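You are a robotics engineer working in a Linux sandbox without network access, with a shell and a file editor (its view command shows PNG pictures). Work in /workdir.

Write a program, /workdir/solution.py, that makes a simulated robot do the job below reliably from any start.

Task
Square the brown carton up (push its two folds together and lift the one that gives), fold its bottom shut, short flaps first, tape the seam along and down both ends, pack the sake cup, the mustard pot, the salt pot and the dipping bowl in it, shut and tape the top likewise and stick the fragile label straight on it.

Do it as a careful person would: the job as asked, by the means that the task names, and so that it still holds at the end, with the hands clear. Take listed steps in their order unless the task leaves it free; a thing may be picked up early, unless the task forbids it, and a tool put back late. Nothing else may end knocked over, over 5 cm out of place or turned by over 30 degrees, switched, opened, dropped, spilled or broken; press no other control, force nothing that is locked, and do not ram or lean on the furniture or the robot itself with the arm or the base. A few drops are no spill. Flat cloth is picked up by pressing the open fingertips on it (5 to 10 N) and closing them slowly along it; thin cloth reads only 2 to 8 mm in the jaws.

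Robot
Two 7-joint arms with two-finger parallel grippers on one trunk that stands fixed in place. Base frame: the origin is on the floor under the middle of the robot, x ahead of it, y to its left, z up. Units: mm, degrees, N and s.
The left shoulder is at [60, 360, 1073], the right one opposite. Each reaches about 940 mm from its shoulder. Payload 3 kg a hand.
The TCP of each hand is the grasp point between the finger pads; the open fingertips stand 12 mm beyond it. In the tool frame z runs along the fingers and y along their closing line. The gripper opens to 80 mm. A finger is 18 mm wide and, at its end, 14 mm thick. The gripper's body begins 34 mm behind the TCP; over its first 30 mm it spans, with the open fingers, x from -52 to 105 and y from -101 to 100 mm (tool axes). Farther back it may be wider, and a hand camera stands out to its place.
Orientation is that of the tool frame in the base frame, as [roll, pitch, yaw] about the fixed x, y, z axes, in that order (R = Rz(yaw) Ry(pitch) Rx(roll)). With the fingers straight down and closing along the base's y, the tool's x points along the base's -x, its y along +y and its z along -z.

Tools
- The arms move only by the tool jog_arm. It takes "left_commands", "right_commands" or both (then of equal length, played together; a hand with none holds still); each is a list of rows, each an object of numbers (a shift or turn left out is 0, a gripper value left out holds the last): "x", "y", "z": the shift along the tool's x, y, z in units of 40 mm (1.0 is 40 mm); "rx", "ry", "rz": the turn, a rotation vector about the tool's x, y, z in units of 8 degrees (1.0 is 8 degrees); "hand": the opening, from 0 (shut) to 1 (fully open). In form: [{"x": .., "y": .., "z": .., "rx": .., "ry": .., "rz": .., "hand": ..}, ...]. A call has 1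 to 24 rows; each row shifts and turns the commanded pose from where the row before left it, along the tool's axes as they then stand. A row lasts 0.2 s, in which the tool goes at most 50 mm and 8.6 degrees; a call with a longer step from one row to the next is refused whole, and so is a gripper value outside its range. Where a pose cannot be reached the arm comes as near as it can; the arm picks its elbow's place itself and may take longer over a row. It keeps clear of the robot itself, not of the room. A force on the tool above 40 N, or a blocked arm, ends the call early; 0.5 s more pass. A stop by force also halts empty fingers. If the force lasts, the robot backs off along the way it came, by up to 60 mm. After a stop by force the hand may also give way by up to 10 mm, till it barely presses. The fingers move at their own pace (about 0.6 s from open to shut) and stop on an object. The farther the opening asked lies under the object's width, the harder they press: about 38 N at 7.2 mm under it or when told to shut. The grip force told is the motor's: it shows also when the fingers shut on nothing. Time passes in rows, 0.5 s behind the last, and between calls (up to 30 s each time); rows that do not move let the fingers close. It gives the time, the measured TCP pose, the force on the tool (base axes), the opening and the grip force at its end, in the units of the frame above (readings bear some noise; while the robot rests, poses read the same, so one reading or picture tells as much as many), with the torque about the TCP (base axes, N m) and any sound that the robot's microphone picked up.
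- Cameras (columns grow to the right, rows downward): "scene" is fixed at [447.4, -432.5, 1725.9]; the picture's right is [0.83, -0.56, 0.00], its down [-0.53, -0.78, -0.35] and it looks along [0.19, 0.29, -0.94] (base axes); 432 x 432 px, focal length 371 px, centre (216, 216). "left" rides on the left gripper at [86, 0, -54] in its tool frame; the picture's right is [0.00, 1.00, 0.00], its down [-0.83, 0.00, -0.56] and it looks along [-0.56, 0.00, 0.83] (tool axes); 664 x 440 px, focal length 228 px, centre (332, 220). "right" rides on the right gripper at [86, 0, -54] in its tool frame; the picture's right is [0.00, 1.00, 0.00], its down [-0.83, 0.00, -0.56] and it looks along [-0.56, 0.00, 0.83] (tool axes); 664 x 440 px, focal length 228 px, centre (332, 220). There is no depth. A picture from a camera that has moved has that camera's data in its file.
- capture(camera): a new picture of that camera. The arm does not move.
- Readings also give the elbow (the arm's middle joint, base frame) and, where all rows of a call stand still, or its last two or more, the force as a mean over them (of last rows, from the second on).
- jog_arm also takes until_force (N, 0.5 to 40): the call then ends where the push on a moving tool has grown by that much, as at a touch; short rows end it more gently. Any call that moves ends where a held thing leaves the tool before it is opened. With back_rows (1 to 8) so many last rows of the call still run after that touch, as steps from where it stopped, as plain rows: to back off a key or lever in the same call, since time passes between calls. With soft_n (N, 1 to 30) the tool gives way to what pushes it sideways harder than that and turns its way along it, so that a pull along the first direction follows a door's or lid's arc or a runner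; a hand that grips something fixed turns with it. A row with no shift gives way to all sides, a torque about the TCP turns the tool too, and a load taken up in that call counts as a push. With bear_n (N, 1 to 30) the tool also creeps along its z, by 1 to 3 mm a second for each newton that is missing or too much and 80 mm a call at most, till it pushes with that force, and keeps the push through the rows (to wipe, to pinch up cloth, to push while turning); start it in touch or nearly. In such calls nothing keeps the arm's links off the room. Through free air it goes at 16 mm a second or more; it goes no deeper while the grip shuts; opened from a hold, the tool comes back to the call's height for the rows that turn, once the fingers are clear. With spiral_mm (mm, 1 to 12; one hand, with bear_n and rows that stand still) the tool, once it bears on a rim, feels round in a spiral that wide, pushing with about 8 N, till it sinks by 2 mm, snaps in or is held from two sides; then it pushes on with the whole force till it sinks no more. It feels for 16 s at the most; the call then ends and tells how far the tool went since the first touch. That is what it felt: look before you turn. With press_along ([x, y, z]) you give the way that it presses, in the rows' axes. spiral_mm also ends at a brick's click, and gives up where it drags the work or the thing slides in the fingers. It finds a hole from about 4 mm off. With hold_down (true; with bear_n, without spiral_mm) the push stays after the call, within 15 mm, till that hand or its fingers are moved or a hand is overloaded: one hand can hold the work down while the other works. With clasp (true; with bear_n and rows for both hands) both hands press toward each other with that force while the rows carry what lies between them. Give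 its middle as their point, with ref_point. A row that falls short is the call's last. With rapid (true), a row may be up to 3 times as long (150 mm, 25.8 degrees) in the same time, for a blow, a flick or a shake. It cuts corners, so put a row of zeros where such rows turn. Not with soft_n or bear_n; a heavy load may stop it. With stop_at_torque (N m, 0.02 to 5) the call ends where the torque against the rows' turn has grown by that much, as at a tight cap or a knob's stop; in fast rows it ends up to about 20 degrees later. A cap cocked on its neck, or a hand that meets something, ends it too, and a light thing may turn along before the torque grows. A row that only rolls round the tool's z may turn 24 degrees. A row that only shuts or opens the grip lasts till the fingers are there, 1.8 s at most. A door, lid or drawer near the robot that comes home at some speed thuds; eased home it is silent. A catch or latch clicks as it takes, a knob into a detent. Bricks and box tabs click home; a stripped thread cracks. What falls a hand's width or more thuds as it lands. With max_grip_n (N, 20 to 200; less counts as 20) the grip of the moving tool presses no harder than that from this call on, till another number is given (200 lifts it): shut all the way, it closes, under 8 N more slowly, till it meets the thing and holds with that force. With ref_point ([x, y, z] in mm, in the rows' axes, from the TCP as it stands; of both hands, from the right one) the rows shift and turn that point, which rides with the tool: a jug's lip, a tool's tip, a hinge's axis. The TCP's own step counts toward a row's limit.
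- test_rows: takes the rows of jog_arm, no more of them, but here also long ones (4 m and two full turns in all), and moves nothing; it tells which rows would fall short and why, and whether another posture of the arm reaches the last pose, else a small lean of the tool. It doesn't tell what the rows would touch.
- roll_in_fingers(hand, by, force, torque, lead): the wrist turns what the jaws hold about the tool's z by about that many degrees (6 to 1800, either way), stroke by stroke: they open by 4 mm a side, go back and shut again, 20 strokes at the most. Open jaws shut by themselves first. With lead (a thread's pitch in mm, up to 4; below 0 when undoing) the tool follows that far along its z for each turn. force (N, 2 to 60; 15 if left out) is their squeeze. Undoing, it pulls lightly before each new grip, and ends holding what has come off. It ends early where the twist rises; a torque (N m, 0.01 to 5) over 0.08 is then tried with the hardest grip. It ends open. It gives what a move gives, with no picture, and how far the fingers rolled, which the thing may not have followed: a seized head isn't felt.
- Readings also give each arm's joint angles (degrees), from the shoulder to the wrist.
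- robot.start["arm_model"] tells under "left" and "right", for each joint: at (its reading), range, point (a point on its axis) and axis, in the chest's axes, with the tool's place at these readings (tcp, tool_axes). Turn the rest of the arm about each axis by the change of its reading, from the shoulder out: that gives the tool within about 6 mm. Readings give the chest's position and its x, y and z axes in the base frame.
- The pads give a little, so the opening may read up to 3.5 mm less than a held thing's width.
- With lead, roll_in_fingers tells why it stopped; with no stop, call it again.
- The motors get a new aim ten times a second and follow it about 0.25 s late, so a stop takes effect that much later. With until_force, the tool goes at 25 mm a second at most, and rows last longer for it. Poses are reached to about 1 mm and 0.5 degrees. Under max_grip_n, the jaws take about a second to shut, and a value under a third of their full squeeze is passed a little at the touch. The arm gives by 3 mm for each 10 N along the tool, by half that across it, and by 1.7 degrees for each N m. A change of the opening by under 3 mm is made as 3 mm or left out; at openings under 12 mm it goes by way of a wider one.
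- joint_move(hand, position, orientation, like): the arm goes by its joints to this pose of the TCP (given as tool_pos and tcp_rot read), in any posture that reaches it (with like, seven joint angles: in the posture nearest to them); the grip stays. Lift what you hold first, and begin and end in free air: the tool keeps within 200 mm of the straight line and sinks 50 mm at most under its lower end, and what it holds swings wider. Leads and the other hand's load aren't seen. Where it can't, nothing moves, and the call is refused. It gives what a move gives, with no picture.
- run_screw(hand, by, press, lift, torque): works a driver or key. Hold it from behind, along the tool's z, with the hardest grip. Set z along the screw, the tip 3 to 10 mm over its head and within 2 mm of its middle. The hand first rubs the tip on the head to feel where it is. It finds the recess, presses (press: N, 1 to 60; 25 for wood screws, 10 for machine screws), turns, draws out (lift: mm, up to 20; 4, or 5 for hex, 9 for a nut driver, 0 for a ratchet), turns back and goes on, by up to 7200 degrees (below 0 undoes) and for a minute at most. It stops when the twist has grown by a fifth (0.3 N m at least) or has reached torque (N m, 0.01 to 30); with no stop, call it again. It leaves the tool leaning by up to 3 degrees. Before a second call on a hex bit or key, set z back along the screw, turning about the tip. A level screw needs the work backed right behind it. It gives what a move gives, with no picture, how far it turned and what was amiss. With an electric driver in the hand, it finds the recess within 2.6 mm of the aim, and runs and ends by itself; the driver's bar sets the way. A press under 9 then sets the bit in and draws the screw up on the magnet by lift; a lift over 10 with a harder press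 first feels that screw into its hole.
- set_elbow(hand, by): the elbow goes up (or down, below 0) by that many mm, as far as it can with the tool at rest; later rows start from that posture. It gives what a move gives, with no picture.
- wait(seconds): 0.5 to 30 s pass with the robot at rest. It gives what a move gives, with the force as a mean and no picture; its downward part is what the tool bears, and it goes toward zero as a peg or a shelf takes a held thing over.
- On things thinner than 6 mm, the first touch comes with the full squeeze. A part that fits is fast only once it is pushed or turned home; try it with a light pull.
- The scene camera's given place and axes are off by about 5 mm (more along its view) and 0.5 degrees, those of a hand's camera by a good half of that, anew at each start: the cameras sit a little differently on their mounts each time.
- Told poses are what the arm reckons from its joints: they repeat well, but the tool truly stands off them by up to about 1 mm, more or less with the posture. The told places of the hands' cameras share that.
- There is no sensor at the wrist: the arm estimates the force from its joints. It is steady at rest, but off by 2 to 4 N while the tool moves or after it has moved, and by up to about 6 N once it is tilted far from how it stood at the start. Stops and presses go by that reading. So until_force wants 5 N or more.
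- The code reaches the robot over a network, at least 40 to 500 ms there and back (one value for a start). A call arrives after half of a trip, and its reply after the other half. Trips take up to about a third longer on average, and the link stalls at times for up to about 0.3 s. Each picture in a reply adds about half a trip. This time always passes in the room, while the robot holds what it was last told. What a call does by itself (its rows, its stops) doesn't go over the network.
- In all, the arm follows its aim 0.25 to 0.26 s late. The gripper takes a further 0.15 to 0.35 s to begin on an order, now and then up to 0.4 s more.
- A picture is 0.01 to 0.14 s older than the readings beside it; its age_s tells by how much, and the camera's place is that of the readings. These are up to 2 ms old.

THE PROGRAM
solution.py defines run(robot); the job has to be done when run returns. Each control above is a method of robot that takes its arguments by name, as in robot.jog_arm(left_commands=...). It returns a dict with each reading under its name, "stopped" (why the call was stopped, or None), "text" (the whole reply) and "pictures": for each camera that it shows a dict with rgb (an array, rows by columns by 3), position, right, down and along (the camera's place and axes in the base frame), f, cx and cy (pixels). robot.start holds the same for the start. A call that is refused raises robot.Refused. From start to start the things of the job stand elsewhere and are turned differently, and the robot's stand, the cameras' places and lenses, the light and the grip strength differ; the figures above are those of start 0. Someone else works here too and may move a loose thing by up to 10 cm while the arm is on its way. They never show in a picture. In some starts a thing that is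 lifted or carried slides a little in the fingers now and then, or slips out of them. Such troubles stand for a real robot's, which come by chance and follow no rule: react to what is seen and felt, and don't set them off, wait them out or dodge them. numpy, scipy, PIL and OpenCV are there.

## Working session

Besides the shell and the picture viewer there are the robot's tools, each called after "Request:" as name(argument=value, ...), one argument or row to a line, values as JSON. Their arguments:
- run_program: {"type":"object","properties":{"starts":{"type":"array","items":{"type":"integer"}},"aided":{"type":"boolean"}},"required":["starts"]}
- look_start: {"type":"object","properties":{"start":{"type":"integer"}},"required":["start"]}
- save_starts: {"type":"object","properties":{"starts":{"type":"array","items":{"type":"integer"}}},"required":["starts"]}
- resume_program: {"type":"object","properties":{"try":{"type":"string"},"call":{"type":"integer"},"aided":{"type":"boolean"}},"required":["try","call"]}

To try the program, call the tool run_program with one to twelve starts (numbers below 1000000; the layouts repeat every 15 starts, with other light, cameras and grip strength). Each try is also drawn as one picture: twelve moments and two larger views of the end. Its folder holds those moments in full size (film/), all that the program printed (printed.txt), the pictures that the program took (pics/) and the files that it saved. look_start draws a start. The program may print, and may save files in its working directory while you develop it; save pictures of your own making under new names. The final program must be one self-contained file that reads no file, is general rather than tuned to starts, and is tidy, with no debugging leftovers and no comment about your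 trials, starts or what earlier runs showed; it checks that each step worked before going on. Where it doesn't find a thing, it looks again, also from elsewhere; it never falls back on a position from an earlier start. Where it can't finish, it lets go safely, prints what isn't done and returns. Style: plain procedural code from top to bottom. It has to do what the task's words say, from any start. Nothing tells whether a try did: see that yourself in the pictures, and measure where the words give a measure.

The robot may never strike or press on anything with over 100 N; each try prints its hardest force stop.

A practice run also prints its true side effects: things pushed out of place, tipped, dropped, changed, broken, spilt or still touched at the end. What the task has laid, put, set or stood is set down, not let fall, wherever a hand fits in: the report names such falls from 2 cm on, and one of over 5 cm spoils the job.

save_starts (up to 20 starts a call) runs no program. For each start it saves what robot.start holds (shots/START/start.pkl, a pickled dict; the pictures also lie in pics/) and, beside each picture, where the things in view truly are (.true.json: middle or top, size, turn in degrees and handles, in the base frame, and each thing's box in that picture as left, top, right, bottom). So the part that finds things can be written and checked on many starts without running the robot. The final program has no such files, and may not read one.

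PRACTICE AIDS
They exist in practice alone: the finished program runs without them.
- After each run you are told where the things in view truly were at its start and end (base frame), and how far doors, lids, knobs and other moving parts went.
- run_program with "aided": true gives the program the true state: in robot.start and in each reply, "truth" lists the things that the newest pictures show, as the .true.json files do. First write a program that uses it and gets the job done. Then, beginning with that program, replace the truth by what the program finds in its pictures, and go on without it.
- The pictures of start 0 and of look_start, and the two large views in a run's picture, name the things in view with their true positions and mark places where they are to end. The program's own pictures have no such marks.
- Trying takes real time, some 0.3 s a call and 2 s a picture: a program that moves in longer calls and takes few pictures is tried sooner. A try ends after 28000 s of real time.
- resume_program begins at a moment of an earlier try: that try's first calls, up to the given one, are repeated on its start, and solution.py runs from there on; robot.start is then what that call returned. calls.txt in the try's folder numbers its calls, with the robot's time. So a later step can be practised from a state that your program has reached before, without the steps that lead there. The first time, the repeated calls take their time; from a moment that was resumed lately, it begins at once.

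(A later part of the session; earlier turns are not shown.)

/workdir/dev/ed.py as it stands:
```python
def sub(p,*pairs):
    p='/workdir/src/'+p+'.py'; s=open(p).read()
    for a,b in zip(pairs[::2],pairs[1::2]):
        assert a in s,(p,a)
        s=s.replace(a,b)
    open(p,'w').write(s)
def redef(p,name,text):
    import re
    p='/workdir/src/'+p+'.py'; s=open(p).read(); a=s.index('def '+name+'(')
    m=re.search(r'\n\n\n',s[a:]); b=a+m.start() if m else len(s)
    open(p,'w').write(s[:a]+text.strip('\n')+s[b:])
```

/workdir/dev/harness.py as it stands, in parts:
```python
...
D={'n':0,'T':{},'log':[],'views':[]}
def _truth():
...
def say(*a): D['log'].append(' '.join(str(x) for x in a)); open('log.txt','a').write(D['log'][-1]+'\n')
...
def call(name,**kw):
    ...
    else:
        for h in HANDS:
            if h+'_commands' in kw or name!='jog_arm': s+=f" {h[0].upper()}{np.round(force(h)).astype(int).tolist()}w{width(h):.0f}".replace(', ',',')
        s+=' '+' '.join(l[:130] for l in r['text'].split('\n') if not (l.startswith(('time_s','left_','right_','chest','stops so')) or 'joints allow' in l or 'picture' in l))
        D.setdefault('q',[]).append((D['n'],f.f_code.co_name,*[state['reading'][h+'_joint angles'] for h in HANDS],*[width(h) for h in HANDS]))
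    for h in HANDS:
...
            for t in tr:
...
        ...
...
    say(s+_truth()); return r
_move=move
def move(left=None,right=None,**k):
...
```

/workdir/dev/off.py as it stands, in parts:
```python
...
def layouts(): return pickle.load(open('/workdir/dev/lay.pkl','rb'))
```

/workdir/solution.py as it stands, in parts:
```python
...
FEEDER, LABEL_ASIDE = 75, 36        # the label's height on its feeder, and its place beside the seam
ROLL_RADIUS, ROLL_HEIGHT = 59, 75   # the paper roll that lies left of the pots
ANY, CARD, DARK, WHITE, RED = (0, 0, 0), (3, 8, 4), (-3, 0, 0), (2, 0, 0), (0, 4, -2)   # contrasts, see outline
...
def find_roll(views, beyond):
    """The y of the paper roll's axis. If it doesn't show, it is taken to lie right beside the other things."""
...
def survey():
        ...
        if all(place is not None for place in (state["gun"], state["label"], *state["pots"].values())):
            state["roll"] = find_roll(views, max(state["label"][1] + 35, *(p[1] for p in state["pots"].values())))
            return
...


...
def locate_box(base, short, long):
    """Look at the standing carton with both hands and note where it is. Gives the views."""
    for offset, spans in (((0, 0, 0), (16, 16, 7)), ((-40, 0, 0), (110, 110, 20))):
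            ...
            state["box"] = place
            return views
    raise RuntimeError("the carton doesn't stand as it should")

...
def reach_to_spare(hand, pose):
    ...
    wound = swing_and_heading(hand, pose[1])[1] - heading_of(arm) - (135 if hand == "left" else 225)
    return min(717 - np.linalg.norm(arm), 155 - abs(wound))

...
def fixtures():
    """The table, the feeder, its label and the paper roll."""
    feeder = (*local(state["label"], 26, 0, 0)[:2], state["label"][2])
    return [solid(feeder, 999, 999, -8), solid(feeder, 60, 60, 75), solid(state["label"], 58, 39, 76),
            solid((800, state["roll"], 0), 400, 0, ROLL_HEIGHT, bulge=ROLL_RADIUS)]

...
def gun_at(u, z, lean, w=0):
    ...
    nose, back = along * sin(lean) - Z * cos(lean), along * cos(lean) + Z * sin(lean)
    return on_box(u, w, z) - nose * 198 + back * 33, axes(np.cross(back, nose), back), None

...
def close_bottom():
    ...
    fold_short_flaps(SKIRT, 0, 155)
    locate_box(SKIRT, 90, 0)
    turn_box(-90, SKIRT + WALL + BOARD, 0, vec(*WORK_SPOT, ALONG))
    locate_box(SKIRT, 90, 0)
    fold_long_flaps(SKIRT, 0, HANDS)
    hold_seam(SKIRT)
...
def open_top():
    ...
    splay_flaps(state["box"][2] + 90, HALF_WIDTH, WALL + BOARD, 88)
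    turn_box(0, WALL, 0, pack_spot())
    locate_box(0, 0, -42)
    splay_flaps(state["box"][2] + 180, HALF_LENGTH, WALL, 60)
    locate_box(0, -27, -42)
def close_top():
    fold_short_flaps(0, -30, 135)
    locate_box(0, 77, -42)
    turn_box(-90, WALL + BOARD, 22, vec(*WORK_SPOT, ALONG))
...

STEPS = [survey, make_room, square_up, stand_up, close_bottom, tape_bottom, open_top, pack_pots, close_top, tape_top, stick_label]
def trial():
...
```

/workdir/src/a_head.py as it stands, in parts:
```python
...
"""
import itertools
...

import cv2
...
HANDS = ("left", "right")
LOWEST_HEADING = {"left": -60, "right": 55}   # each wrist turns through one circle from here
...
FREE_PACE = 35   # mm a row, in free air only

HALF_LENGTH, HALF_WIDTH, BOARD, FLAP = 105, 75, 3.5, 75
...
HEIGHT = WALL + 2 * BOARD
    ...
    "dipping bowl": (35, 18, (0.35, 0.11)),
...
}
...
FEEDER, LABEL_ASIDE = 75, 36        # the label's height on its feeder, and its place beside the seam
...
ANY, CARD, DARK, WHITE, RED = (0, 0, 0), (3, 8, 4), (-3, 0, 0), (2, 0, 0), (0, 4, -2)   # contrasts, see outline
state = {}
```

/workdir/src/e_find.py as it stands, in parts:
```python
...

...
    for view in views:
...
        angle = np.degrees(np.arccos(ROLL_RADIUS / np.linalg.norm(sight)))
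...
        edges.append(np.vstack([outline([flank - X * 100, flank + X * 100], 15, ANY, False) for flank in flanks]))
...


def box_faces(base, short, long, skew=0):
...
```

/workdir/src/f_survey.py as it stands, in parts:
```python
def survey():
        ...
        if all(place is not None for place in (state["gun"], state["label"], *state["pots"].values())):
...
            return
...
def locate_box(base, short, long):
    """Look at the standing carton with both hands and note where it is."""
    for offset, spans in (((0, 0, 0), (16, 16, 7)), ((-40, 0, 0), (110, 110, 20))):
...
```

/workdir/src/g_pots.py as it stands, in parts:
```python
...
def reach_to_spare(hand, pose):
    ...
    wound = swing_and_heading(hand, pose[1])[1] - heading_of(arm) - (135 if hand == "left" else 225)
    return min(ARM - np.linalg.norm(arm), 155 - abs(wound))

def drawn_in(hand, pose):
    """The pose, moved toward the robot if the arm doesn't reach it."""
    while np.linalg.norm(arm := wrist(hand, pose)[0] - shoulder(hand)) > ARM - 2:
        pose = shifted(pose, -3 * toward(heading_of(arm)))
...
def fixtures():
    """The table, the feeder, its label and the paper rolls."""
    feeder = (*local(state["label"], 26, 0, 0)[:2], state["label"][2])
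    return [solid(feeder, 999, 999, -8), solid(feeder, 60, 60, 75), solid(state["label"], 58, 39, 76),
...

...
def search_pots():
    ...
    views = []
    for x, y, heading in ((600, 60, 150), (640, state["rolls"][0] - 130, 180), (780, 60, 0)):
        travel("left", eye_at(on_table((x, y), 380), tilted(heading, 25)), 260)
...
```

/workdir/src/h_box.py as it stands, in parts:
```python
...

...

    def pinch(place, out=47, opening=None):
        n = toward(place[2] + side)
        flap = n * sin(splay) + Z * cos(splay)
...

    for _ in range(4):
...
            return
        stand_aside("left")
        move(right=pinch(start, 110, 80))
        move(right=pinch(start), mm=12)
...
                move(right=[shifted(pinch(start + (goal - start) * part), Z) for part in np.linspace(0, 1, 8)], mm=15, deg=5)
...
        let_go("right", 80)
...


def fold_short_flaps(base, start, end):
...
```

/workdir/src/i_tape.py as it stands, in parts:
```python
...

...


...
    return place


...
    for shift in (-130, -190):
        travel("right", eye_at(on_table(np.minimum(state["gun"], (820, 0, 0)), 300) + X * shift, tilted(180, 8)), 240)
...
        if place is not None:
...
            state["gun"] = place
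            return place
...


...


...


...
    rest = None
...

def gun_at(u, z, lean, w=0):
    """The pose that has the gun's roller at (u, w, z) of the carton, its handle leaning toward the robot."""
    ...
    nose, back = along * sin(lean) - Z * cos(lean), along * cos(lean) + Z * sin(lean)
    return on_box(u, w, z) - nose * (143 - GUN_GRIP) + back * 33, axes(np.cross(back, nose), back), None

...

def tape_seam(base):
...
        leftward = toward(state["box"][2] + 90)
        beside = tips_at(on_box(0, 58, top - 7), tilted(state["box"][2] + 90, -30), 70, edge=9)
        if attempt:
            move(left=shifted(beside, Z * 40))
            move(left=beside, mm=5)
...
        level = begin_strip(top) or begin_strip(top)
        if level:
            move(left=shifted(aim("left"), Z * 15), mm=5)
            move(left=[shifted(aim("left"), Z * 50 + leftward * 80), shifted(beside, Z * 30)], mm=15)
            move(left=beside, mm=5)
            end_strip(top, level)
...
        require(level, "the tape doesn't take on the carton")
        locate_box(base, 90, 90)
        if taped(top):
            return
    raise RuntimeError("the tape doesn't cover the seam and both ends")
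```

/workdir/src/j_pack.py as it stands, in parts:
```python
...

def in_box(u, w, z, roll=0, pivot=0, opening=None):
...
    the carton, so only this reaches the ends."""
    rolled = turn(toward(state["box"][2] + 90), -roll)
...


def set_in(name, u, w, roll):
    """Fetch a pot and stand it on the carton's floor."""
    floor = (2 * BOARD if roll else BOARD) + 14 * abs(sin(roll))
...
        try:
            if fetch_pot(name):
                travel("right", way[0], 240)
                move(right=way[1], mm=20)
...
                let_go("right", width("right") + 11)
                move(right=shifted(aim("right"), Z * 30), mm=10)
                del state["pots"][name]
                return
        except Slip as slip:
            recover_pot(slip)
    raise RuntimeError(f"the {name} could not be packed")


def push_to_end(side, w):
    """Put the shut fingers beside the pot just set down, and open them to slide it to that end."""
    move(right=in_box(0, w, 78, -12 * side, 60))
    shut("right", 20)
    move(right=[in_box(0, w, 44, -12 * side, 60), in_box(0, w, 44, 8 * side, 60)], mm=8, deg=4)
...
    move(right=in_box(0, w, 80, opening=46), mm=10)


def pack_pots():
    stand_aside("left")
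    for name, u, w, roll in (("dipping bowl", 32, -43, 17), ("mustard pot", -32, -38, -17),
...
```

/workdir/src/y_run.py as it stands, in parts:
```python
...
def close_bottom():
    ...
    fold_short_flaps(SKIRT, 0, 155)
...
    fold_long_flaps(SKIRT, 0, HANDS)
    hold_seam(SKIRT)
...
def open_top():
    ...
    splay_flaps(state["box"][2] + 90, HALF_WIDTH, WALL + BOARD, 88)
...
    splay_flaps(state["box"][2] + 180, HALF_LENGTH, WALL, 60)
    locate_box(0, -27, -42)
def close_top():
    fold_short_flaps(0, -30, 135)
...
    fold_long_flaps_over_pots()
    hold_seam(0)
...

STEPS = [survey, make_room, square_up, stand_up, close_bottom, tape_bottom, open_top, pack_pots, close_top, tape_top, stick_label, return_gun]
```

```bash
cd /workdir/dev; python3 - <<'E'
from ed import *
sub('a_head','ROLL_RADIUS, ROLL_HEIGHT = 59, 75   # the paper roll that lies left of the pots','ROLL_RADIUS, ROLL_HEIGHT, ROLLS_APART = 59, 75, 1090   # the paper rolls at both ends of the bench\nGUN_GRIP = -36   # along the tape gun; held farther from its heavy head, it sags in the fingers')
redef('e_find','find_roll','''
def find_rolls(views, left_of, right_of):
    """The y of both paper rolls' axes, which lie beyond these. If they don't show, they are taken to lie close by."""
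    lowest, highest, edges = left_of + 40, right_of - 40 + ROLLS_APART, []
    middle = (lowest + highest) / 2
    for view in views:
        axis = vec(0, 0 if view["hand"] == "left" else -ROLLS_APART, ROLL_HEIGHT)
        sight = (view["eye"] - on_table((0, middle)) - axis) * (0, 1, 1)
        angle = np.degrees(np.arccos(ROLL_RADIUS / np.linalg.norm(sight)))
        flanks = [axis + turn(X, side * angle) @ unit(sight) * ROLL_RADIUS for side in (1, -1)]
        edges.append(np.vstack([outline([flank - X * 100, flank + X * 100], 15, ANY, False) for flank in flanks]))
    place, score = fit(views, edges, (800, middle), (0, abs(highest - middle)), 2)
    return (place[1], place[1] - ROLLS_APART) if score > 0.6 else (left_of + 80, right_of - 120)
''')
sub('f_survey','''state["roll"] = find_roll(views, max(state["label"][1] + 35, *(p[1] for p in state["pots"].values())))''',
'''leftmost = max(state["label"][1] + 35, *(place[1] for place in state["pots"].values()))
            state["rolls"], state["gun home"] = find_rolls(views, leftmost, state["gun"][1] - 50), state["gun"]''')
sub('g_pots','''and the paper roll."""''','''and the paper rolls."""''','''solid((800, state["roll"], 0), 400, 0, ROLL_HEIGHT, bulge=ROLL_RADIUS)]''','''*[solid((800, y, 0), 400, 0, ROLL_HEIGHT, bulge=ROLL_RADIUS) for y in state["rolls"]]]''','state["roll"]','state["rolls"][0]')
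s=open('../src/i_tape.py').read()
a=s.index('def gun_grip'); b=s.index('def gun_at')
s=s[:a]+'''def gun_grip(place, lift=0, opening=None):
    return local(place, GUN_GRIP, -17, 29 + lift), tilted(place[2] + 180), opening


def grippable(place, spare):
    """The nearest place at which the hand gets at the gun's handle with that much to spare."""
    while gap_to(hand_balls("right", gun_grip(place, 0, 56)), fixtures()[-1:]).min() < spare - 3:
        place = place + Y * 2
    while np.linalg.norm(wrist("right", gun_grip(place))[0] - shoulder("right")) > ARM - spare:
        place = place - X * 2
    return place


def locate_gun():
    for shift in (-130, -190):
        travel("right", eye_at(on_table(np.minimum(state["gun"], (820, 0, 0)), 300) + X * shift, tilted(180, 8)), 240)
        place = find_gun([look("right")], state["gun"], (110, 110, 40))
        if place is not None:
            if np.linalg.norm((place - state["gun"])[:2]) > 35:   # someone else has given it a new place
                state["gun home"] = place
            state["gun"] = place
            return place
    raise RuntimeError("the tape gun can't be seen")


def drag(press, shift):
    """Press the right fingertips on a thing and slide it over the table."""
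    travel("right", shifted(press, Z * 12), 160)
    if move(right=shifted(press, -Z * 10), mm=2, until_force=8):
        move(right=shifted(aim("right"), shift * (1, 1, 0)), mm=6)
    move(right=shifted(aim("right"), Z * 40), mm=10)


def drag_gun(goal):
    drag(tips_at(local(state["gun"], 36, 9.5, 57), tilted(160, -30), 40, edge=9), goal - state["gun"])
    state["gun"] = goal


def take_gun():
    """Grip the gun's handle and lift it. Gives the place to put it back in."""
    rest = None
    for _ in range(8):
        place = locate_gun()
        if (grippable(place, 3) != place).any():
            drag_gun(grippable(place, 12))
            continue
        rest = place if rest is None else rest
        travel("right", gun_grip(place, 45, 56), 160)
        if not move(right=gun_grip(place), mm=8, until_force=12) and 19 < shut("right", 200) < 25:
            with suppress(Slip):
                move(right=[gun_grip(place, 60), gun_grip(rest, 150)], mm=10)
                return rest
        let_go("right", 56)
    raise RuntimeError("the tape gun could not be picked up")


def lay_gun(place):
    move(right=gun_grip(place, 12), mm=20)
    move(right=gun_grip(place, -6), mm=2, until_force=7)
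    let_go("right", 56)
    move(right=gun_grip(place, 150), mm=20)
    state["gun"] = place


def return_gun():
    for _ in range(3):
        if np.linalg.norm((locate_gun() - state["gun home"])[:2]) < 30:
            return
        drag_gun(state["gun home"] + (state["gun"] - state["gun home"]) * 0.15)
    raise RuntimeError("the tape gun isn't back in its place")


'''+s[b:]
open('../src/i_tape.py','w').write(s)
sub('i_tape','nose * 198','nose * (143 - GUN_GRIP)')
redef('i_tape','tape_seam','''
def tape_seam(base):
    """While the left hand holds the carton, tape it from its far end to its near end, and lay the gun down."""
    top = base + HEIGHT
    for attempt in range(3):
        leftward = toward(state["box"][2] + 90)
        beside = tips_at(on_box(0, 58, top - 7), tilted(state["box"][2] + 90, -30), 70, edge=9)
        if attempt:
            move(left=shifted(beside, Z * 40))
            move(left=beside, mm=5)
        rest = take_gun()
        halfway = between("right", gun_grip(rest, 250), gun_at(60, top + 40, 5, -170), 0.5)
        move(right=[halfway, gun_at(150, top + 30, 5, -150)], mm=25, deg=6)
        level = begin_strip(top) or begin_strip(top)
        if level:
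            move(left=shifted(aim("left"), Z * 15), mm=5)
            move(left=[shifted(aim("left"), Z * 50 + leftward * 80), shifted(beside, Z * 30)], mm=15)
            move(left=beside, mm=5)
            end_strip(top, level)
        move(right=[gun_at(-40, top + 40, 5, -170), halfway, gun_grip(rest, 150)], mm=25, deg=6)
        lay_gun(rest)
        move(left=shifted(aim("left"), Z * 80 + leftward * 40), mm=20)
        require(level, "the tape doesn't take on the carton")
        locate_box(base, 90, 90)
        if taped(top):
            return
    raise RuntimeError("the tape doesn't cover the seam and both ends")
''')
sub('a_head','import itertools\n','import itertools\nfrom contextlib import suppress\n','FREE_PACE =','ARM = 717        # from the shoulder to the wrist, at the most\nFREE_PACE =')
sub('g_pots','min(717 -','min(ARM -','> 715:','> ARM - 2:')
# packing
s=open('../src/j_pack.py').read()
s=s[:s.index('def in_box')]+'''def in_box(u, w, z, roll=0, pivot=0, opening=None):
    """The right hand's pose in the carton with the TCP at (u, w, z) and the camera over the nearer long wall, then
    rolled about a point pivot above the TCP so that the fingers swing toward greater u. The gripper is as long as
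    the carton, so only this reaches the ends."""
    rolled = turn(toward(state["box"][2] + 90), -roll)
    return on_box(u, w, z + pivot) - rolled @ Z * pivot, rolled @ tilted(state["box"][2] + 90 * np.sign(w), 30), opening


def set_in(name, u, w, roll):
    """Fetch a pot and stand it on the carton's floor."""
    floor = (2 * BOARD if roll else BOARD) + 14 * abs(sin(roll))
    way = [in_box(u, w * (1 - height / 330), floor + POT_GRIP + height, roll, -POT_GRIP) for height in (190, 60, 10, 0)]
    for _ in range(12):
        try:
            if fetch_pot(name):
                travel("right", way[0], 240)
                move(right=way[1], mm=20)
                move(right=way[2:], mm=4, until_force=15)
                require(aim("right")[0][2] < way[3][0][2] + 15, f"something is in the {name}'s way in the carton")
                let_go("right", width("right") + 11)
                move(right=shifted(aim("right"), Z * 30), mm=10)
                del state["pots"][name]
                return
        except Slip as slip:
            recover_pot(slip)
    raise RuntimeError(f"the {name} could not be packed")


def push_to_end(side, w):
    """Put the shut fingers beside the pot just set down, and open them to slide it to that end."""
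    move(right=in_box(0, w, 78, -12 * side, 60))
    shut("right", 20)
    move(right=[in_box(0, w, 44, -12 * side, 60), in_box(0, w, 44, 8 * side, 60)], mm=8, deg=4)
    move(right=[in_box(0, w, 44, 8 * side, 60, opening) for opening in range(14, 57, 6)], mm=1)
    move(right=in_box(0, w, 80, opening=46), mm=10)


def pack_pots():
    stand_aside("left")
    for name, u, w, roll in (("dipping bowl", 32, -43, 17), ("mustard pot", -32, -38, -17),
                             ("salt pot", 0, 38, 0), ("sake cup", 0, -38, 0)):
        set_in(name, u, w, roll)
        if roll:
            push_to_end(np.sign(roll), w)
        move(right=in_box(0, w / 3, 250), mm=20)
        locate_box(0, -27, -42)


'''
open('../src/j_pack.py','w').write(s)
redef('h_box','turn_box','''
def turn_box(shape, side, goal):
    """Slide the carton to a place by the flap on one side (given as a heading from the seam)."""
    base, short, long = shape
    depth, hinge, splay = (HALF_WIDTH, WALL + BOARD, -long / 2) if side else (HALF_LENGTH, WALL, -short / 2)

    def pinch(place, out=47, opening=None):
        n = toward(place[2] + side)
        flap = n * sin(splay) + Z * cos(splay)
        point = on_table(place, base + hinge) + n * (depth + BOARD / 2) + flap * out
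        return tips_at(point, axes(-flap, n if side else -n), opening)

    for _ in range(4):
        start = locate_box(*shape)
        if (abs(start - goal) < (15, 15, 7)).all():
            return
        stand_aside("left")
        move(right=pinch(start, 110, 80))
        move(right=pinch(start), mm=12)
        if 2 < shut("right", 30) < 6:
            with suppress(Slip):
                move(right=[shifted(pinch(start + (goal - start) * part), Z) for part in np.linspace(0, 1, 8)], mm=15, deg=5)
            done = min(np.linspace(0, 1, 21), key=lambda part: np.linalg.norm(pinch(start + (goal - start) * part)[0] - aim("right")[0]))
            state["box"] = start + (goal - start) * done
        let_go("right", 80)
        move(right=pinch(state["box"], 110), mm=15)
    raise RuntimeError("the carton could not be turned")
''')
sub('f_survey','where it is. Gives the views.','where it is.','            return views\n','            return place\n')
s=open('../src/y_run.py').read()
s=s.replace('''    locate_box(SKIRT, 90, 0)
    turn_box(-90, SKIRT + WALL + BOARD, 0, vec(*WORK_SPOT, ALONG))
    locate_box(SKIRT, 90, 0)
''','''    turn_box((SKIRT, 90, 0), -90, vec(*WORK_SPOT, ALONG))
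''').replace('''    turn_box(0, WALL, 0, pack_spot())
    locate_box(0, 0, -42)
''','''    turn_box((0, 0, -42), 0, pack_spot())
''')
a=s.index('    locate_box(0, 77, -42)'); b=s.index('    fold_long_flaps_over_pots()')
s=s[:a]+'    turn_box((0, 80, -40), -90, vec(*WORK_SPOT, ALONG))\n'+s[b:]
s=s.replace('tape_top, stick_label]','tape_top, stick_label, return_gun]')
open('../src/y_run.py','w').write(s)
s=open('harness.py').read()
s=s.replace("    say(s+_truth()); return r","""    for h in HANDS:
        p,R,_=measured(h); rel=None
        if state['reading'][h+'_grasp_force']>8:
            for t in tr:
                if 'carton' not in t['name'] and 'feeder' not in t['name'] and 'centre' in t and np.linalg.norm(t['centre']-p)<(25 if t['name'] in POTS else 70):
                    rel=R.T@(t['centre']-p); old=D.get('rel'+h)
                    if old is not None and np.linalg.norm(rel-old)>2.2: s+=f" SLID {t['name']} {rel-old} stop"
        if rel is not None or state['reading'][h+'_grasp_force']<8: D['rel'+h]=rel
    say(s+_truth()); return r""")
open('harness.py','w').write(s)
E
python3 - <<'E'
exec(open('/workdir/dev/off.py').read())
_fit=fit
def fit(*a):
    r=_fit(*a); print(round(float(r[1]),2),end=' '); return r
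for k,(T,views,m) in layouts().items():
    g=T['red tape gun']['centre'] if 'red tape gun' in T else None
    print(k,np.round(find_rolls(views,max(T['fragile label']['centre'][1]+35,*(T[n]['centre'][1] for n in POTS)),g[1]-50)),end='; ')
E
./build
```

```text
0.87 0 [ 289. -801.]; 0.88 1 [ 290. -800.]; 0.9 2 [ 388. -702.]; 0.85 3 [ 438. -652.]; 0.74 4 [ 489. -601.]; 0.76 5 [ 386. -704.]; 0.78 6 [ 337. -753.]; built 1368
Traceback (most recent call last):
  File "<stdin>", line 7, in <module>
TypeError: 'NoneType' object is not subscriptable
```

```bash
cd /workdir/dev; python3 - <<'E'
exec(open('/workdir/dev/off.py').read())
for k,(T,views,m) in layouts().items():
    if k<7: continue
    g=find_gun(views[3::2],(820,-540,5),(170,250,55))
    print(k,np.round(find_rolls(views,max(T['fragile label']['centre'][1]+35,*(T[n]['centre'][1] for n in POTS)),g[1]-50)),end='; ')
E
./build
```

```text
7 [ 239. -851.]; 8 [ 289. -801.]; 9 [ 337. -753.]; 10 [ 288. -802.]; 11 [ 287. -803.]; 12 [ 488. -602.]; 13 [ 436. -654.]; 14 [ 289. -801.]; built 1368
```

Request:
run_program(
  starts=[0,1,2,3,4,11,14],
  aided=true,
)

```text
start 0: the program ran to its end; ended at 322 s after 106 calls; force stops 0; side effects: pk carton back bottom is still touched; pk carton front bottom is still touched; picture: runs/056_start0/film.png
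truly, at the start (base frame, mm): brown carton middle [759.0, -274.0, 742.0], turned -83.0 degrees; sake cup middle [710.0, 59.0, 760.0], turned 129.0 degrees; brown carton inside top [715.0, -280.0, 818.0], turned -83.0 degrees; mustard pot middle [655.0, 155.0, 761.0], turned -132.0 degrees; salt pot middle [787.0, -99.0, 759.0], turned -110.0 degrees; dipping bowl middle [639.0, -90.0, 757.0], turned -165.0 degrees; fragile label middle [831.0, 96.0, 815.0], turned -88.0 degrees; brown carton left bottom flap middle [671.0, -255.0, 748.0], turned to 0.0 degrees (shut 90.0, open 0.0); brown carton front bottom flap middle [671.0, -285.0, 742.0], turned to 0.0 degrees (shut 90.0, open 0.0); brown carton back bottom flap middle [689.0, -434.0, 751.0], turned to 0.0 degrees (shut 90.0, open 0.0); brown carton left wall middle [755.0, -244.0, 748.0], turned to 2.0 degrees (shut 90.0, open 0.0); label feeder middle [857.0, 97.0, 777.0], turned -88.0 degrees; brown carton back wall middle [777.0, -423.0, 751.0], turned to 178.0 degrees (shut 90.0, open 0.0); brown carton left top flap middle [839.0, -234.0, 748.0], turned to 0.0 degrees (shut 90.0, open 0.0)
truly, at the end (base frame, mm): brown carton middle [644.0, -253.0, 866.0], turned -21.0 degrees; brown carton inside top [672.0, -181.0, 911.0], turned -21.0 degrees; fragile label middle [831.0, 96.0, 815.0], turned -88.0 degrees; brown carton left bottom flap middle [610.0, -159.0, 913.0], turned to 90.0 degrees (shut 90.0, open 0.0); brown carton front bottom flap middle [658.0, -217.0, 917.0], turned to 90.3 degrees (shut 90.0, open 0.0); brown carton back bottom flap middle [691.0, -147.0, 917.0], turned to 90.3 degrees (shut 90.0, open 0.0); brown carton left wall middle [575.0, -144.0, 866.0], turned to 87.5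 degrees (shut 90.0, open 0.0); red tape gun middle [892.0, -603.0, 769.0], turned -3.0 degrees; brown carton back wall middle [705.0, -112.0, 866.0], turned to 92.5 degrees (shut 90.0, open 0.0); brown carton right bottom flap middle [739.0, -206.0, 913.0], turned to 90.0 degrees (shut 90.0, open 0.0); brown carton left top flap middle [575.0, -144.0, 782.0], turned to 0.0 degrees (shut 90.0, open 0.0); brown carton right wall middle [774.0, -221.0, 866.0], turned to 87.5 degrees (shut 90.0, open 0.0); brown carton front top flap middle [644.0, -253.0, 778.0], turned to 0.7 degrees (shut 90.0, open 0.0); scrap crock middle [1170.0, -600.0, 824.0], turned -90.0 degrees; carton leaflet middle [1041.0, -236.0, 873.0], turned -88.0 degrees; label feeder middle [857.0, 97.0, 777.0], turned -88.0 degrees
truly, parts that move: brown carton left bottom flap turns from 90 (shut) to 0 (open) degrees: 0 at the start, 0 to 145.7 on the way, 90 at the end; brown carton front bottom flap turns from 90 (shut) to 0 (open) degrees: 0 at the start, -0.2 to 90.3 on the way, 90.3 at the end; brown carton back bottom flap turns from 90 (shut) to 0 (open) degrees: 0 at the start, -0.5 to 90.3 on the way, 90.3 at the end; brown carton left wall turns from 90 (shut) to 0 (open) degrees: 2 at the start, 2 to 134.9 on the way, 87.5 at the end; brown carton back wall turns from 90 (shut) to 0 (open) degrees: 178 at the start, 45.1 to 178 on the way, 92.5 at the end; brown carton left top flap turns from 90 (shut) to 0 (open) degrees: 0 at the start, 0 to 0 on the way, 0 at the end; brown carton back top flap turns from 90 (shut) to 0 (open) degrees: 0 at the start, 0 to 1.5 on the way, 1 at the end; brown carton front top flap turns from 90 (shut) to 0 (open) degrees: 0 at the start, 0 to 1.7 on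 the way, 0.7 at the end
FAILED in tape_bottom 103 RuntimeError('a pose is out of reach')

start 1: the program ran to its end; ended at 501 s after 165 calls; force stops 0; side effects: pk carton is still touched; pk carton back is still touched; picture: runs/056_start1/film.png
truly, at the start (base frame, mm): brown carton middle [714.0, -143.0, 742.0], turned -80.0 degrees; sake cup middle [595.0, 59.0, 760.0], turned -89.0 degrees; brown carton inside top [670.0, -151.0, 818.0], turned -80.0 degrees; mustard pot middle [776.0, 181.0, 761.0], turned 35.0 degrees; salt pot middle [687.0, 32.0, 759.0], turned -87.0 degrees; dipping bowl middle [888.0, -37.0, 757.0], turned 157.0 degrees; fragile label middle [903.0, 106.0, 815.0], turned -105.0 degrees; brown carton back bottom flap middle [653.0, -307.0, 751.0], turned to 0.0 degrees (shut 90.0, open 0.0); brown carton back wall middle [740.0, -291.0, 751.0], turned to 178.0 degrees (shut 90.0, open 0.0); brown carton front bottom flap middle [626.0, -159.0, 742.0], turned to 0.0 degrees (shut 90.0, open 0.0); brown carton left bottom flap middle [625.0, -129.0, 748.0], turned to 0.0 degrees (shut 90.0, open 0.0); brown carton left wall middle [708.0, -114.0, 748.0], turned to 2.0 degrees (shut 90.0, open 0.0); brown carton back top flap middle [828.0, -275.0, 751.0], turned to 0.0 degrees (shut 90.0, open 0.0); brown carton front top flap middle [801.0, -127.0, 742.0], turned to 0.0 degrees (shut 90.0, open 0.0); brown carton left top flap middle [792.0, -98.0, 748.0], turned to 0.0 degrees (shut 90.0, open 0.0)
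truly, at the end (base frame, mm): brown carton middle [626.0, -239.0, 793.0], turned 158.0 degrees; sake cup middle [595.0, 59.0, 760.0], turned -89.0 degrees; brown carton inside top [655.0, -167.0, 751.0], turned 158.0 degrees; salt pot middle [704.0, 73.0, 759.0], turned -83.0 degrees; fragile label middle [903.0, 106.0, 815.0], turned -105.0 degrees; brown carton back wall middle [677.0, -94.0, 797.0], turned to 92.4 degrees (shut 90.0, open 0.0); brown carton front top flap middle [624.0, -241.0, 882.0], turned to 0.6 degrees (shut 90.0, open 0.0); brown carton back top flap middle [675.0, -97.0, 886.0], turned to 0.7 degrees (shut 90.0, open 0.0); brown carton back bottom flap middle [664.0, -129.0, 746.0], turned to 90.2 degrees (shut 90.0, open 0.0); brown carton front bottom flap middle [641.0, -203.0, 744.0], turned to 90.2 degrees (shut 90.0, open 0.0); brown carton left wall middle [751.0, -206.0, 796.0], turned to 87.6 degrees (shut 90.0, open 0.0); brown carton left top flap middle [749.0, -208.0, 881.0], turned to 0.0 degrees (shut 90.0, open 0.0); brown carton left bottom flap middle [715.0, -192.0, 749.0], turned to 89.9 degrees (shut 90.0, open 0.0); brown carton right bottom flap middle [589.0, -139.0, 748.0], turned to 89.9 degrees (shut 90.0, open 0.0); brown carton right wall middle [552.0, -127.0, 794.0], turned to 87.6 degrees (shut 90.0, open 0.0); brown carton right top flap middle [550.0, -129.0, 879.0], turned to 0.0 degrees (shut 90.0, open 0.0)
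truly, parts that move: brown carton back bottom flap turns from 90 (shut) to 0 (open) degrees: 0 at the start, -0.4 to 90.3 on the way, 90.2 at the end; brown carton back wall turns from 90 (shut) to 0 (open) degrees: 178 at the start, 45.8 to 178 on the way, 92.4 at the end; brown carton front bottom flap turns from 90 (shut) to 0 (open) degrees: 0 at the start, -0.1 to 90.3 on the way, 90.2 at the end; brown carton left bottom flap turns from 90 (shut) to 0 (open) degrees: 0 at the start, 0 to 144.9 on the way, 89.9 at the end; brown carton left wall turns from 90 (shut) to 0 (open) degrees: 2 at the start, 2 to 134.2 on the way, 87.6 at the end; brown carton back top flap turns from 90 (shut) to 0 (open) degrees: 0 at the start, 0 to 0.9 on the way, 0.7 at the end; brown carton front top flap turns from 90 (shut) to 0 (open) degrees: 0 at the start, 0 to 1.3 on the way, 0.6 at the end; brown carton left top flap turns from 90 (shut) to 0 (open) degrees: 0 at the start, 0 to 0 on the way, 0 at the end
FAILED in open_top 162 RuntimeError('a pose is out of reach')

start 2: the program ran to its end; ended at 582 s after 202 calls; force stops 0; side effects: none; picture: runs/056_start2/film.png
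truly, at the start (base frame, mm): brown carton middle [712.0, -91.0, 742.0], turned -84.0 degrees; sake cup middle [866.0, 35.0, 760.0], turned 104.0 degrees; brown carton inside top [668.0, -95.0, 818.0], turned -84.0 degrees; mustard pot middle [576.0, 194.0, 761.0], turned -72.0 degrees; salt pot middle [733.0, 301.0, 759.0], turned 41.0 degrees; dipping bowl middle [766.0, 90.0, 757.0], turned -19.0 degrees; fragile label middle [887.0, 215.0, 815.0], turned -108.0 degrees; brown carton back bottom flap middle [641.0, -249.0, 751.0], turned to 0.0 degrees (shut 90.0, open 0.0); brown carton back wall middle [729.0, -240.0, 751.0], turned to 178.0 degrees (shut 90.0, open 0.0); brown carton front bottom flap middle [624.0, -100.0, 742.0], turned to 0.0 degrees (shut 90.0, open 0.0); brown carton left bottom flap middle [625.0, -70.0, 748.0], turned to 0.0 degrees (shut 90.0, open 0.0); brown carton back top flap middle [817.0, -230.0, 751.0], turned to 0.0 degrees (shut 90.0, open 0.0); brown carton left wall middle [709.0, -61.0, 748.0], turned to 2.0 degrees (shut 90.0, open 0.0); brown carton front top flap middle [801.0, -81.0, 742.0], turned to 0.0 degrees (shut 90.0, open 0.0); brown carton left top flap middle [794.0, -51.0, 748.0], turned to 0.0 degrees (shut 90.0, open 0.0); red tape gun middle [755.0, -463.0, 769.0], turned 10.0 degrees
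truly, at the end (base frame, mm): brown carton middle [648.0, -252.0, 866.0], turned -20.0 degrees; sake cup middle [866.0, 35.0, 760.0], turned 104.0 degrees; brown carton inside top [674.0, -180.0, 911.0], turned -20.0 degrees; mustard pot middle [576.0, 194.0, 761.0], turned -72.0 degrees; salt pot middle [733.0, 301.0, 759.0], turned 41.0 degrees; dipping bowl middle [658.0, 121.0, 757.0], turned -18.0 degrees; fragile label middle [887.0, 215.0, 815.0], turned -108.0 degrees; brown carton front bottom flap middle [661.0, -216.0, 917.0], turned to 90.1 degrees (shut 90.0, open 0.0); brown carton left bottom flap middle [612.0, -159.0, 913.0], turned to 89.9 degrees (shut 90.0, open 0.0); brown carton back bottom flap middle [694.0, -146.0, 917.0], turned to 90.2 degrees (shut 90.0, open 0.0); brown carton left wall middle [577.0, -144.0, 866.0], turned to 87.4 degrees (shut 90.0, open 0.0); brown carton back wall middle [707.0, -110.0, 866.0], turned to 92.6 degrees (shut 90.0, open 0.0); brown carton right bottom flap middle [742.0, -203.0, 913.0], turned to 89.9 degrees (shut 90.0, open 0.0); brown carton right wall middle [778.0, -217.0, 866.0], turned to 87.4 degrees (shut 90.0, open 0.0); brown carton front top flap middle [648.0, -251.0, 778.0], turned to 0.9 degrees (shut 90.0, open 0.0); brown carton left top flap middle [577.0, -144.0, 782.0], turned to 0.0 degrees (shut 90.0, open 0.0)
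truly, parts that move: brown carton back bottom flap turns from 90 (shut) to 0 (open) degrees: 0 at the start, -0.9 to 90.3 on the way, 90.2 at the end; brown carton back wall turns from 90 (shut) to 0 (open) degrees: 178 at the start, 45.3 to 178 on the way, 92.6 at the end; brown carton front bottom flap turns from 90 (shut) to 0 (open) degrees: 0 at the start, -0.1 to 90.3 on the way, 90.1 at the end; brown carton left bottom flap turns from 90 (shut) to 0 (open) degrees: 0 at the start, 0 to 146 on the way, 89.9 at the end; brown carton back top flap turns from 90 (shut) to 0 (open) degrees: 0 at the start, 0 to 1.3 on the way, 1.3 at the end; brown carton left wall turns from 90 (shut) to 0 (open) degrees: 2 at the start, 2 to 134.7 on the way, 87.4 at the end; brown carton front top flap turns from 90 (shut) to 0 (open) degrees: 0 at the start, 0 to 1.1 on the way, 0.9 at the end; brown carton left top flap turns from 90 (shut) to 0 (open) degrees: 0 at the start, 0 to 0 on the way, 0 at the end
FAILED in tape_bottom 199 RuntimeError("the tape doesn't cover the seam and both ends")

start 3: the program ran to its end; ended at 645 s after 215 calls; force stops 0; side effects: pk carton is still touched; pk carton back is still touched; picture: runs/056_start3/film.png
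truly, at the start (base frame, mm): brown carton middle [712.0, -45.0, 742.0], turned -81.0 degrees; sake cup middle [661.0, 130.0, 760.0], turned 135.0 degrees; brown carton inside top [668.0, -52.0, 818.0], turned -81.0 degrees; mustard pot middle [667.0, 344.0, 761.0], turned -2.0 degrees; salt pot middle [657.0, 258.0, 759.0], turned -162.0 degrees; dipping bowl middle [762.0, 151.0, 757.0], turned 83.0 degrees; fragile label middle [864.0, 264.0, 815.0], turned -66.0 degrees; brown carton back bottom flap middle [648.0, -207.0, 751.0], turned to 0.0 degrees (shut 90.0, open 0.0); brown carton back wall middle [736.0, -193.0, 751.0], turned to 178.0 degrees (shut 90.0, open 0.0); brown carton front bottom flap middle [624.0, -59.0, 742.0], turned to 0.0 degrees (shut 90.0, open 0.0); brown carton left bottom flap middle [623.0, -29.0, 748.0], turned to 0.0 degrees (shut 90.0, open 0.0); brown carton left wall middle [707.0, -15.0, 748.0], turned to 2.0 degrees (shut 90.0, open 0.0); brown carton back top flap middle [824.0, -179.0, 751.0], turned to 0.0 degrees (shut 90.0, open 0.0); brown carton front top flap middle [800.0, -31.0, 742.0], turned to 0.0 degrees (shut 90.0, open 0.0); brown carton left top flap middle [791.0, -2.0, 748.0], turned to 0.0 degrees (shut 90.0, open 0.0); red tape gun middle [738.0, -480.0, 769.0], turned 14.0 degrees
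truly, at the end (base frame, mm): brown carton middle [629.0, -232.0, 804.0], turned 158.0 degrees; sake cup middle [639.0, 155.0, 760.0], turned 150.0 degrees; brown carton inside top [660.0, -158.0, 764.0], turned 158.0 degrees; mustard pot middle [667.0, 344.0, 761.0], turned -2.0 degrees; salt pot middle [657.0, 258.0, 759.0], turned -162.0 degrees; fragile label middle [864.0, 264.0, 815.0], turned -66.0 degrees; brown carton back wall middle [681.0, -88.0, 813.0], turned to 92.5 degrees (shut 90.0, open 0.0); brown carton front top flap middle [626.0, -237.0, 892.0], turned to -0.1 degrees (shut 90.0, open 0.0); brown carton back top flap middle [679.0, -92.0, 902.0], turned to 0.2 degrees (shut 90.0, open 0.0); brown carton back bottom flap middle [669.0, -120.0, 760.0], turned to 90.0 degrees (shut 90.0, open 0.0); brown carton front bottom flap middle [645.0, -194.0, 755.0], turned to 89.9 degrees (shut 90.0, open 0.0); brown carton left wall middle [754.0, -200.0, 809.0], turned to 87.5 degrees (shut 90.0, open 0.0); brown carton left top flap middle [752.0, -204.0, 894.0], turned to 0.0 degrees (shut 90.0, open 0.0); brown carton left bottom flap middle [720.0, -185.0, 762.0], turned to 89.7 degrees (shut 90.0, open 0.0); brown carton right bottom flap middle [594.0, -130.0, 761.0], turned to 89.7 degrees (shut 90.0, open 0.0); brown carton right wall middle [556.0, -119.0, 807.0], turned to 87.5 degrees (shut 90.0, open 0.0)
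truly, parts that move: brown carton back bottom flap turns from 90 (shut) to 0 (open) degrees: 0 at the start, -0.5 to 90.3 on the way, 90 at the end; brown carton back wall turns from 90 (shut) to 0 (open) degrees: 178 at the start, 45.6 to 178 on the way, 92.5 at the end; brown carton front bottom flap turns from 90 (shut) to 0 (open) degrees: 0 at the start, -0.2 to 90.3 on the way, 89.9 at the end; brown carton left bottom flap turns from 90 (shut) to 0 (open) degrees: 0 at the start, 0 to 145.2 on the way, 89.7 at the end; brown carton left wall turns from 90 (shut) to 0 (open) degrees: 2 at the start, 2 to 134.4 on the way, 87.5 at the end; brown carton back top flap turns from 90 (shut) to 0 (open) degrees: 0 at the start, 0 to 1 on the way, 0.2 at the end; brown carton front top flap turns from 90 (shut) to 0 (open) degrees: 0 at the start, -0.5 to 0.9 on the way, -0.1 at the end; brown carton left top flap turns from 90 (shut) to 0 (open) degrees: 0 at the start, 0 to 0 on the way, 0 at the end
FAILED in open_top 212 RuntimeError('a pose is out of reach')

start 4: the program ran to its end; ended at 85 s after 40 calls; force stops 0; side effects: none; picture: runs/056_start4/film.png
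truly, at the start (base frame, mm): brown carton middle [740.0, 25.0, 742.0], turned -90.0 degrees; sake cup middle [583.0, 235.0, 760.0], turned -5.0 degrees; brown carton inside top [695.0, 25.0, 818.0], turned -90.0 degrees; mustard pot middle [771.0, 281.0, 761.0], turned 44.0 degrees; salt pot middle [793.0, 163.0, 759.0], turned -165.0 degrees; dipping bowl middle [798.0, 399.0, 757.0], turned 105.0 degrees; fragile label middle [860.0, 280.0, 815.0], turned -90.0 degrees; brown carton back bottom flap middle [651.0, -125.0, 751.0], turned to 0.0 degrees (shut 90.0, open 0.0); brown carton back wall middle [740.0, -125.0, 751.0], turned to 178.0 degrees (shut 90.0, open 0.0); brown carton back top flap middle [829.0, -125.0, 751.0], turned to 0.0 degrees (shut 90.0, open 0.0); brown carton front bottom flap middle [651.0, 25.0, 742.0], turned to 0.0 degrees (shut 90.0, open 0.0); brown carton left bottom flap middle [655.0, 55.0, 748.0], turned to 0.0 degrees (shut 90.0, open 0.0); brown carton left wall middle [740.0, 55.0, 748.0], turned to 2.0 degrees (shut 90.0, open 0.0); red tape gun middle [774.0, -391.0, 769.0], turned 10.0 degrees; brown carton front top flap middle [829.0, 25.0, 742.0], turned to 0.0 degrees (shut 90.0, open 0.0); brown carton left top flap middle [825.0, 55.0, 748.0], turned to 0.0 degrees (shut 90.0, open 0.0)
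truly, at the end (base frame, mm): brown carton middle [740.0, 25.0, 742.0], turned -90.0 degrees; sake cup middle [583.0, 235.0, 760.0], turned -5.0 degrees; brown carton inside top [695.0, 25.0, 818.0], turned -90.0 degrees; mustard pot middle [771.0, 281.0, 761.0], turned 44.0 degrees; salt pot middle [667.0, 299.0, 759.0], turned 30.0 degrees; dipping bowl middle [693.0, 219.0, 757.0], turned 90.0 degrees; fragile label middle [860.0, 280.0, 815.0], turned -90.0 degrees; brown carton back wall middle [740.0, -125.0, 751.0], turned to 178.0 degrees (shut 90.0, open 0.0); brown carton back bottom flap middle [651.0, -125.0, 751.0], turned to 0.0 degrees (shut 90.0, open 0.0); brown carton left wall middle [740.0, 55.0, 748.0], turned to 2.0 degrees (shut 90.0, open 0.0); brown carton front bottom flap middle [651.0, 25.0, 742.0], turned to 0.0 degrees (shut 90.0, open 0.0); brown carton back top flap middle [829.0, -125.0, 751.0], turned to 0.0 degrees (shut 90.0, open 0.0); brown carton left bottom flap middle [655.0, 55.0, 748.0], turned to 0.0 degrees (shut 90.0, open 0.0); brown carton front top flap middle [829.0, 25.0, 742.0], turned to 0.0 degrees (shut 90.0, open 0.0); brown carton left top flap middle [825.0, 55.0, 748.0], turned to 0.0 degrees (shut 90.0, open 0.0); carton leaflet middle [1069.0, -50.0, 873.0], turned -90.0 degrees
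truly, parts that move: brown carton back bottom flap turns from 90 (shut) to 0 (open) degrees: 0 at the start, 0 to 0 on the way, 0 at the end; brown carton back wall turns from 90 (shut) to 0 (open) degrees: 178 at the start, 178 to 178 on the way, 178 at the end; brown carton back top flap turns from 90 (shut) to 0 (open) degrees: 0 at the start, 0 to 0 on the way, 0 at the end; brown carton front bottom flap turns from 90 (shut) to 0 (open) degrees: 0 at the start, 0 to 0 on the way, 0 at the end; brown carton left bottom flap turns from 90 (shut) to 0 (open) degrees: 0 at the start, 0 to 0 on the way, 0 at the end; brown carton left wall turns from 90 (shut) to 0 (open) degrees: 2 at the start, 2 to 2 on the way, 2 at the end; brown carton front top flap turns from 90 (shut) to 0 (open) degrees: 0 at the start, 0 to 0 on the way, 0 at the end; brown carton left top flap turns from 90 (shut) to 0 (open) degrees: 0 at the start, 0 to 0 on the way, 0 at the end
FAILED in make_room 37 RuntimeError('a pose is out of reach')

start 11: the program ran to its end; ended at 411 s after 137 calls; force stops 0; side effects: none; picture: runs/056_start11/film.png
truly, at the start (base frame, mm): brown carton middle [687.0, -265.0, 742.0], turned -99.0 degrees; sake cup middle [650.0, 71.0, 760.0], turned 91.0 degrees; brown carton inside top [643.0, -258.0, 818.0], turned -99.0 degrees; mustard pot middle [824.0, -88.0, 761.0], turned 101.0 degrees; salt pot middle [781.0, -2.0, 759.0], turned -56.0 degrees; dipping bowl middle [711.0, 185.0, 757.0], turned 124.0 degrees; fragile label middle [899.0, 46.0, 815.0], turned -91.0 degrees; brown carton back bottom flap middle [575.0, -399.0, 751.0], turned to 0.0 degrees (shut 90.0, open 0.0); brown carton front bottom flap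 middle [599.0, -251.0, 742.0], turned to 0.0 degrees (shut 90.0, open 0.0); brown carton left bottom flap middle [608.0, -222.0, 748.0], turned to 0.0 degrees (shut 90.0, open 0.0); brown carton back wall middle [663.0, -413.0, 751.0], turned to 178.0 degrees (shut 90.0, open 0.0); brown carton left wall middle [692.0, -235.0, 748.0], turned to 2.0 degrees (shut 90.0, open 0.0); brown carton left top flap middle [775.0, -249.0, 748.0], turned to 0.0 degrees (shut 90.0, open 0.0); brown carton back top flap middle [751.0, -427.0, 751.0], turned to 0.0 degrees (shut 90.0, open 0.0); brown carton front top flap middle [775.0, -279.0, 742.0], turned to 0.0 degrees (shut 90.0, open 0.0); label feeder middle [925.0, 46.0, 777.0], turned -91.0 degrees
truly, at the end (base frame, mm): brown carton middle [698.0, -256.0, 866.0], turned -10.0 degrees; sake cup middle [650.0, 71.0, 760.0], turned 91.0 degrees; brown carton inside top [712.0, -180.0, 911.0], turned -10.0 degrees; mustard pot middle [761.0, 96.0, 761.0], turned 132.0 degrees; salt pot middle [781.0, -2.0, 759.0], turned -56.0 degrees; dipping bowl middle [711.0, 185.0, 757.0], turned 124.0 degrees; fragile label middle [899.0, 46.0, 815.0], turned -91.0 degrees; brown carton right bottom flap middle [780.0, -192.0, 913.0], turned to 89.7 degrees (shut 90.0, open 0.0); brown carton left bottom flap middle [644.0, -168.0, 913.0], turned to 89.7 degrees (shut 90.0, open 0.0); brown carton front bottom flap middle [705.0, -218.0, 917.0], turned to 90.0 degrees (shut 90.0, open 0.0); brown carton right wall middle [817.0, -199.0, 866.0], turned to 89.7 degrees (shut 90.0, open 0.0); brown carton back bottom flap middle [719.0, -142.0, 917.0], turned to 90.0 degrees (shut 90.0, open 0.0); brown carton left wall middle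 [607.0, -161.0, 866.0], turned to 89.7 degrees (shut 90.0, open 0.0); brown carton back wall middle [726.0, -104.0, 866.0], turned to 90.3 degrees (shut 90.0, open 0.0); brown carton right top flap middle [817.0, -199.0, 782.0], turned to -0.0 degrees (shut 90.0, open 0.0); brown carton left top flap middle [607.0, -161.0, 782.0], turned to 0.0 degrees (shut 90.0, open 0.0)
truly, parts that move: brown carton back bottom flap turns from 90 (shut) to 0 (open) degrees: 0 at the start, -0.1 to 90.3 on the way, 90 at the end; brown carton front bottom flap turns from 90 (shut) to 0 (open) degrees: 0 at the start, 0 to 90.3 on the way, 90 at the end; brown carton left bottom flap turns from 90 (shut) to 0 (open) degrees: 0 at the start, 0 to 145.4 on the way, 89.7 at the end; brown carton back wall turns from 90 (shut) to 0 (open) degrees: 178 at the start, 45.4 to 178 on the way, 90.3 at the end; brown carton left wall turns from 90 (shut) to 0 (open) degrees: 2 at the start, 2 to 134.6 on the way, 89.7 at the end; brown carton left top flap turns from 90 (shut) to 0 (open) degrees: 0 at the start, 0 to 0 on the way, 0 at the end; brown carton back top flap turns from 90 (shut) to 0 (open) degrees: 0 at the start, -0.4 to 1.1 on the way, -0.3 at the end; brown carton front top flap turns from 90 (shut) to 0 (open) degrees: 0 at the start, 0 to 1.4 on the way, 0.6 at the end
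FAILED in tape_bottom 134 RuntimeError('a pose is out of reach')

start 14: the program ran to its end; ended at 341 s after 108 calls; force stops 0; side effects: pk carton back bottom is still touched; pk carton front bottom is still touched; picture: runs/056_start14/film.png
truly, at the start (base frame, mm): brown carton middle [762.0, -235.0, 742.0], turned -84.0 degrees; sake cup middle [676.0, -17.0, 760.0], turned 65.0 degrees; brown carton inside top [718.0, -240.0, 818.0], turned -84.0 degrees; mustard pot middle [789.0, -9.0, 761.0], turned 163.0 degrees; salt pot middle [754.0, 163.0, 759.0], turned -166.0 degrees; dipping bowl middle [722.0, 70.0, 757.0], turned 177.0 degrees; fragile label middle [892.0, 91.0, 815.0], turned -109.0 degrees; brown carton back bottom flap middle [691.0, -394.0, 751.0], turned to 0.0 degrees (shut 90.0, open 0.0); brown carton front bottom flap middle [674.0, -245.0, 742.0], turned to 0.0 degrees (shut 90.0, open 0.0); brown carton left bottom flap middle [674.0, -215.0, 748.0], turned to 0.0 degrees (shut 90.0, open 0.0); label feeder middle [916.0, 83.0, 777.0], turned -109.0 degrees; brown carton back wall middle [779.0, -384.0, 751.0], turned to 178.0 degrees (shut 90.0, open 0.0); brown carton left wall middle [759.0, -205.0, 748.0], turned to 2.0 degrees (shut 90.0, open 0.0); brown carton back top flap middle [867.0, -374.0, 751.0], turned to 0.0 degrees (shut 90.0, open 0.0)
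truly, at the end (base frame, mm): brown carton middle [643.0, -252.0, 866.0], turned -20.0 degrees; sake cup middle [641.0, 24.0, 760.0], turned 65.0 degrees; brown carton inside top [669.0, -180.0, 911.0], turned -20.0 degrees; mustard pot middle [639.0, 133.0, 761.0], turned -62.0 degrees; salt pot middle [754.0, 163.0, 759.0], turned -166.0 degrees; dipping bowl middle [722.0, 70.0, 757.0], turned 177.0 degrees; fragile label middle [892.0, 91.0, 815.0], turned -109.0 degrees; brown carton left bottom flap middle [607.0, -159.0, 913.0], turned to 90.0 degrees (shut 90.0, open 0.0); brown carton front bottom flap middle [656.0, -217.0, 917.0], turned to 90.3 degrees (shut 90.0, open 0.0); brown carton back bottom flap middle [688.0, -146.0, 917.0], turned to 90.3 degrees (shut 90.0, open 0.0); brown carton left wall middle [572.0, -144.0, 866.0], turned to 87.6 degrees (shut 90.0, open 0.0); brown carton back wall middle [702.0, -110.0, 866.0], turned to 92.4 degrees (shut 90.0, open 0.0); red tape gun middle [931.0, -603.0, 769.0], turned -16.0 degrees; brown carton right bottom flap middle [737.0, -204.0, 913.0], turned to 90.0 degrees (shut 90.0, open 0.0); brown carton left top flap middle [572.0, -144.0, 782.0], turned to -0.1 degrees (shut 90.0, open 0.0); brown carton right wall middle [773.0, -218.0, 866.0], turned to 87.6 degrees (shut 90.0, open 0.0)
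truly, parts that move: brown carton back bottom flap turns from 90 (shut) to 0 (open) degrees: 0 at the start, -0.9 to 90.3 on the way, 90.3 at the end; brown carton front bottom flap turns from 90 (shut) to 0 (open) degrees: 0 at the start, -0.2 to 90.3 on the way, 90.3 at the end; brown carton left bottom flap turns from 90 (shut) to 0 (open) degrees: 0 at the start, 0 to 145 on the way, 90 at the end; brown carton back wall turns from 90 (shut) to 0 (open) degrees: 178 at the start, 45 to 178 on the way, 92.4 at the end; brown carton left wall turns from 90 (shut) to 0 (open) degrees: 2 at the start, 2 to 135 on the way, 87.6 at the end; brown carton back top flap turns from 90 (shut) to 0 (open) degrees: 0 at the start, 0 to 0.8 on the way, 0.4 at the end; brown carton front top flap turns from 90 (shut) to 0 (open) degrees: 0 at the start, -0.8 to 0.6 on the way, 0.5 at the end; brown carton left top flap turns from 90 (shut) to 0 (open) degrees: 0 at the start, -0.1 to 0 on the way, -0.1 at the end
FAILED in tape_bottom 105 RuntimeError('a pose is out of reach')
```

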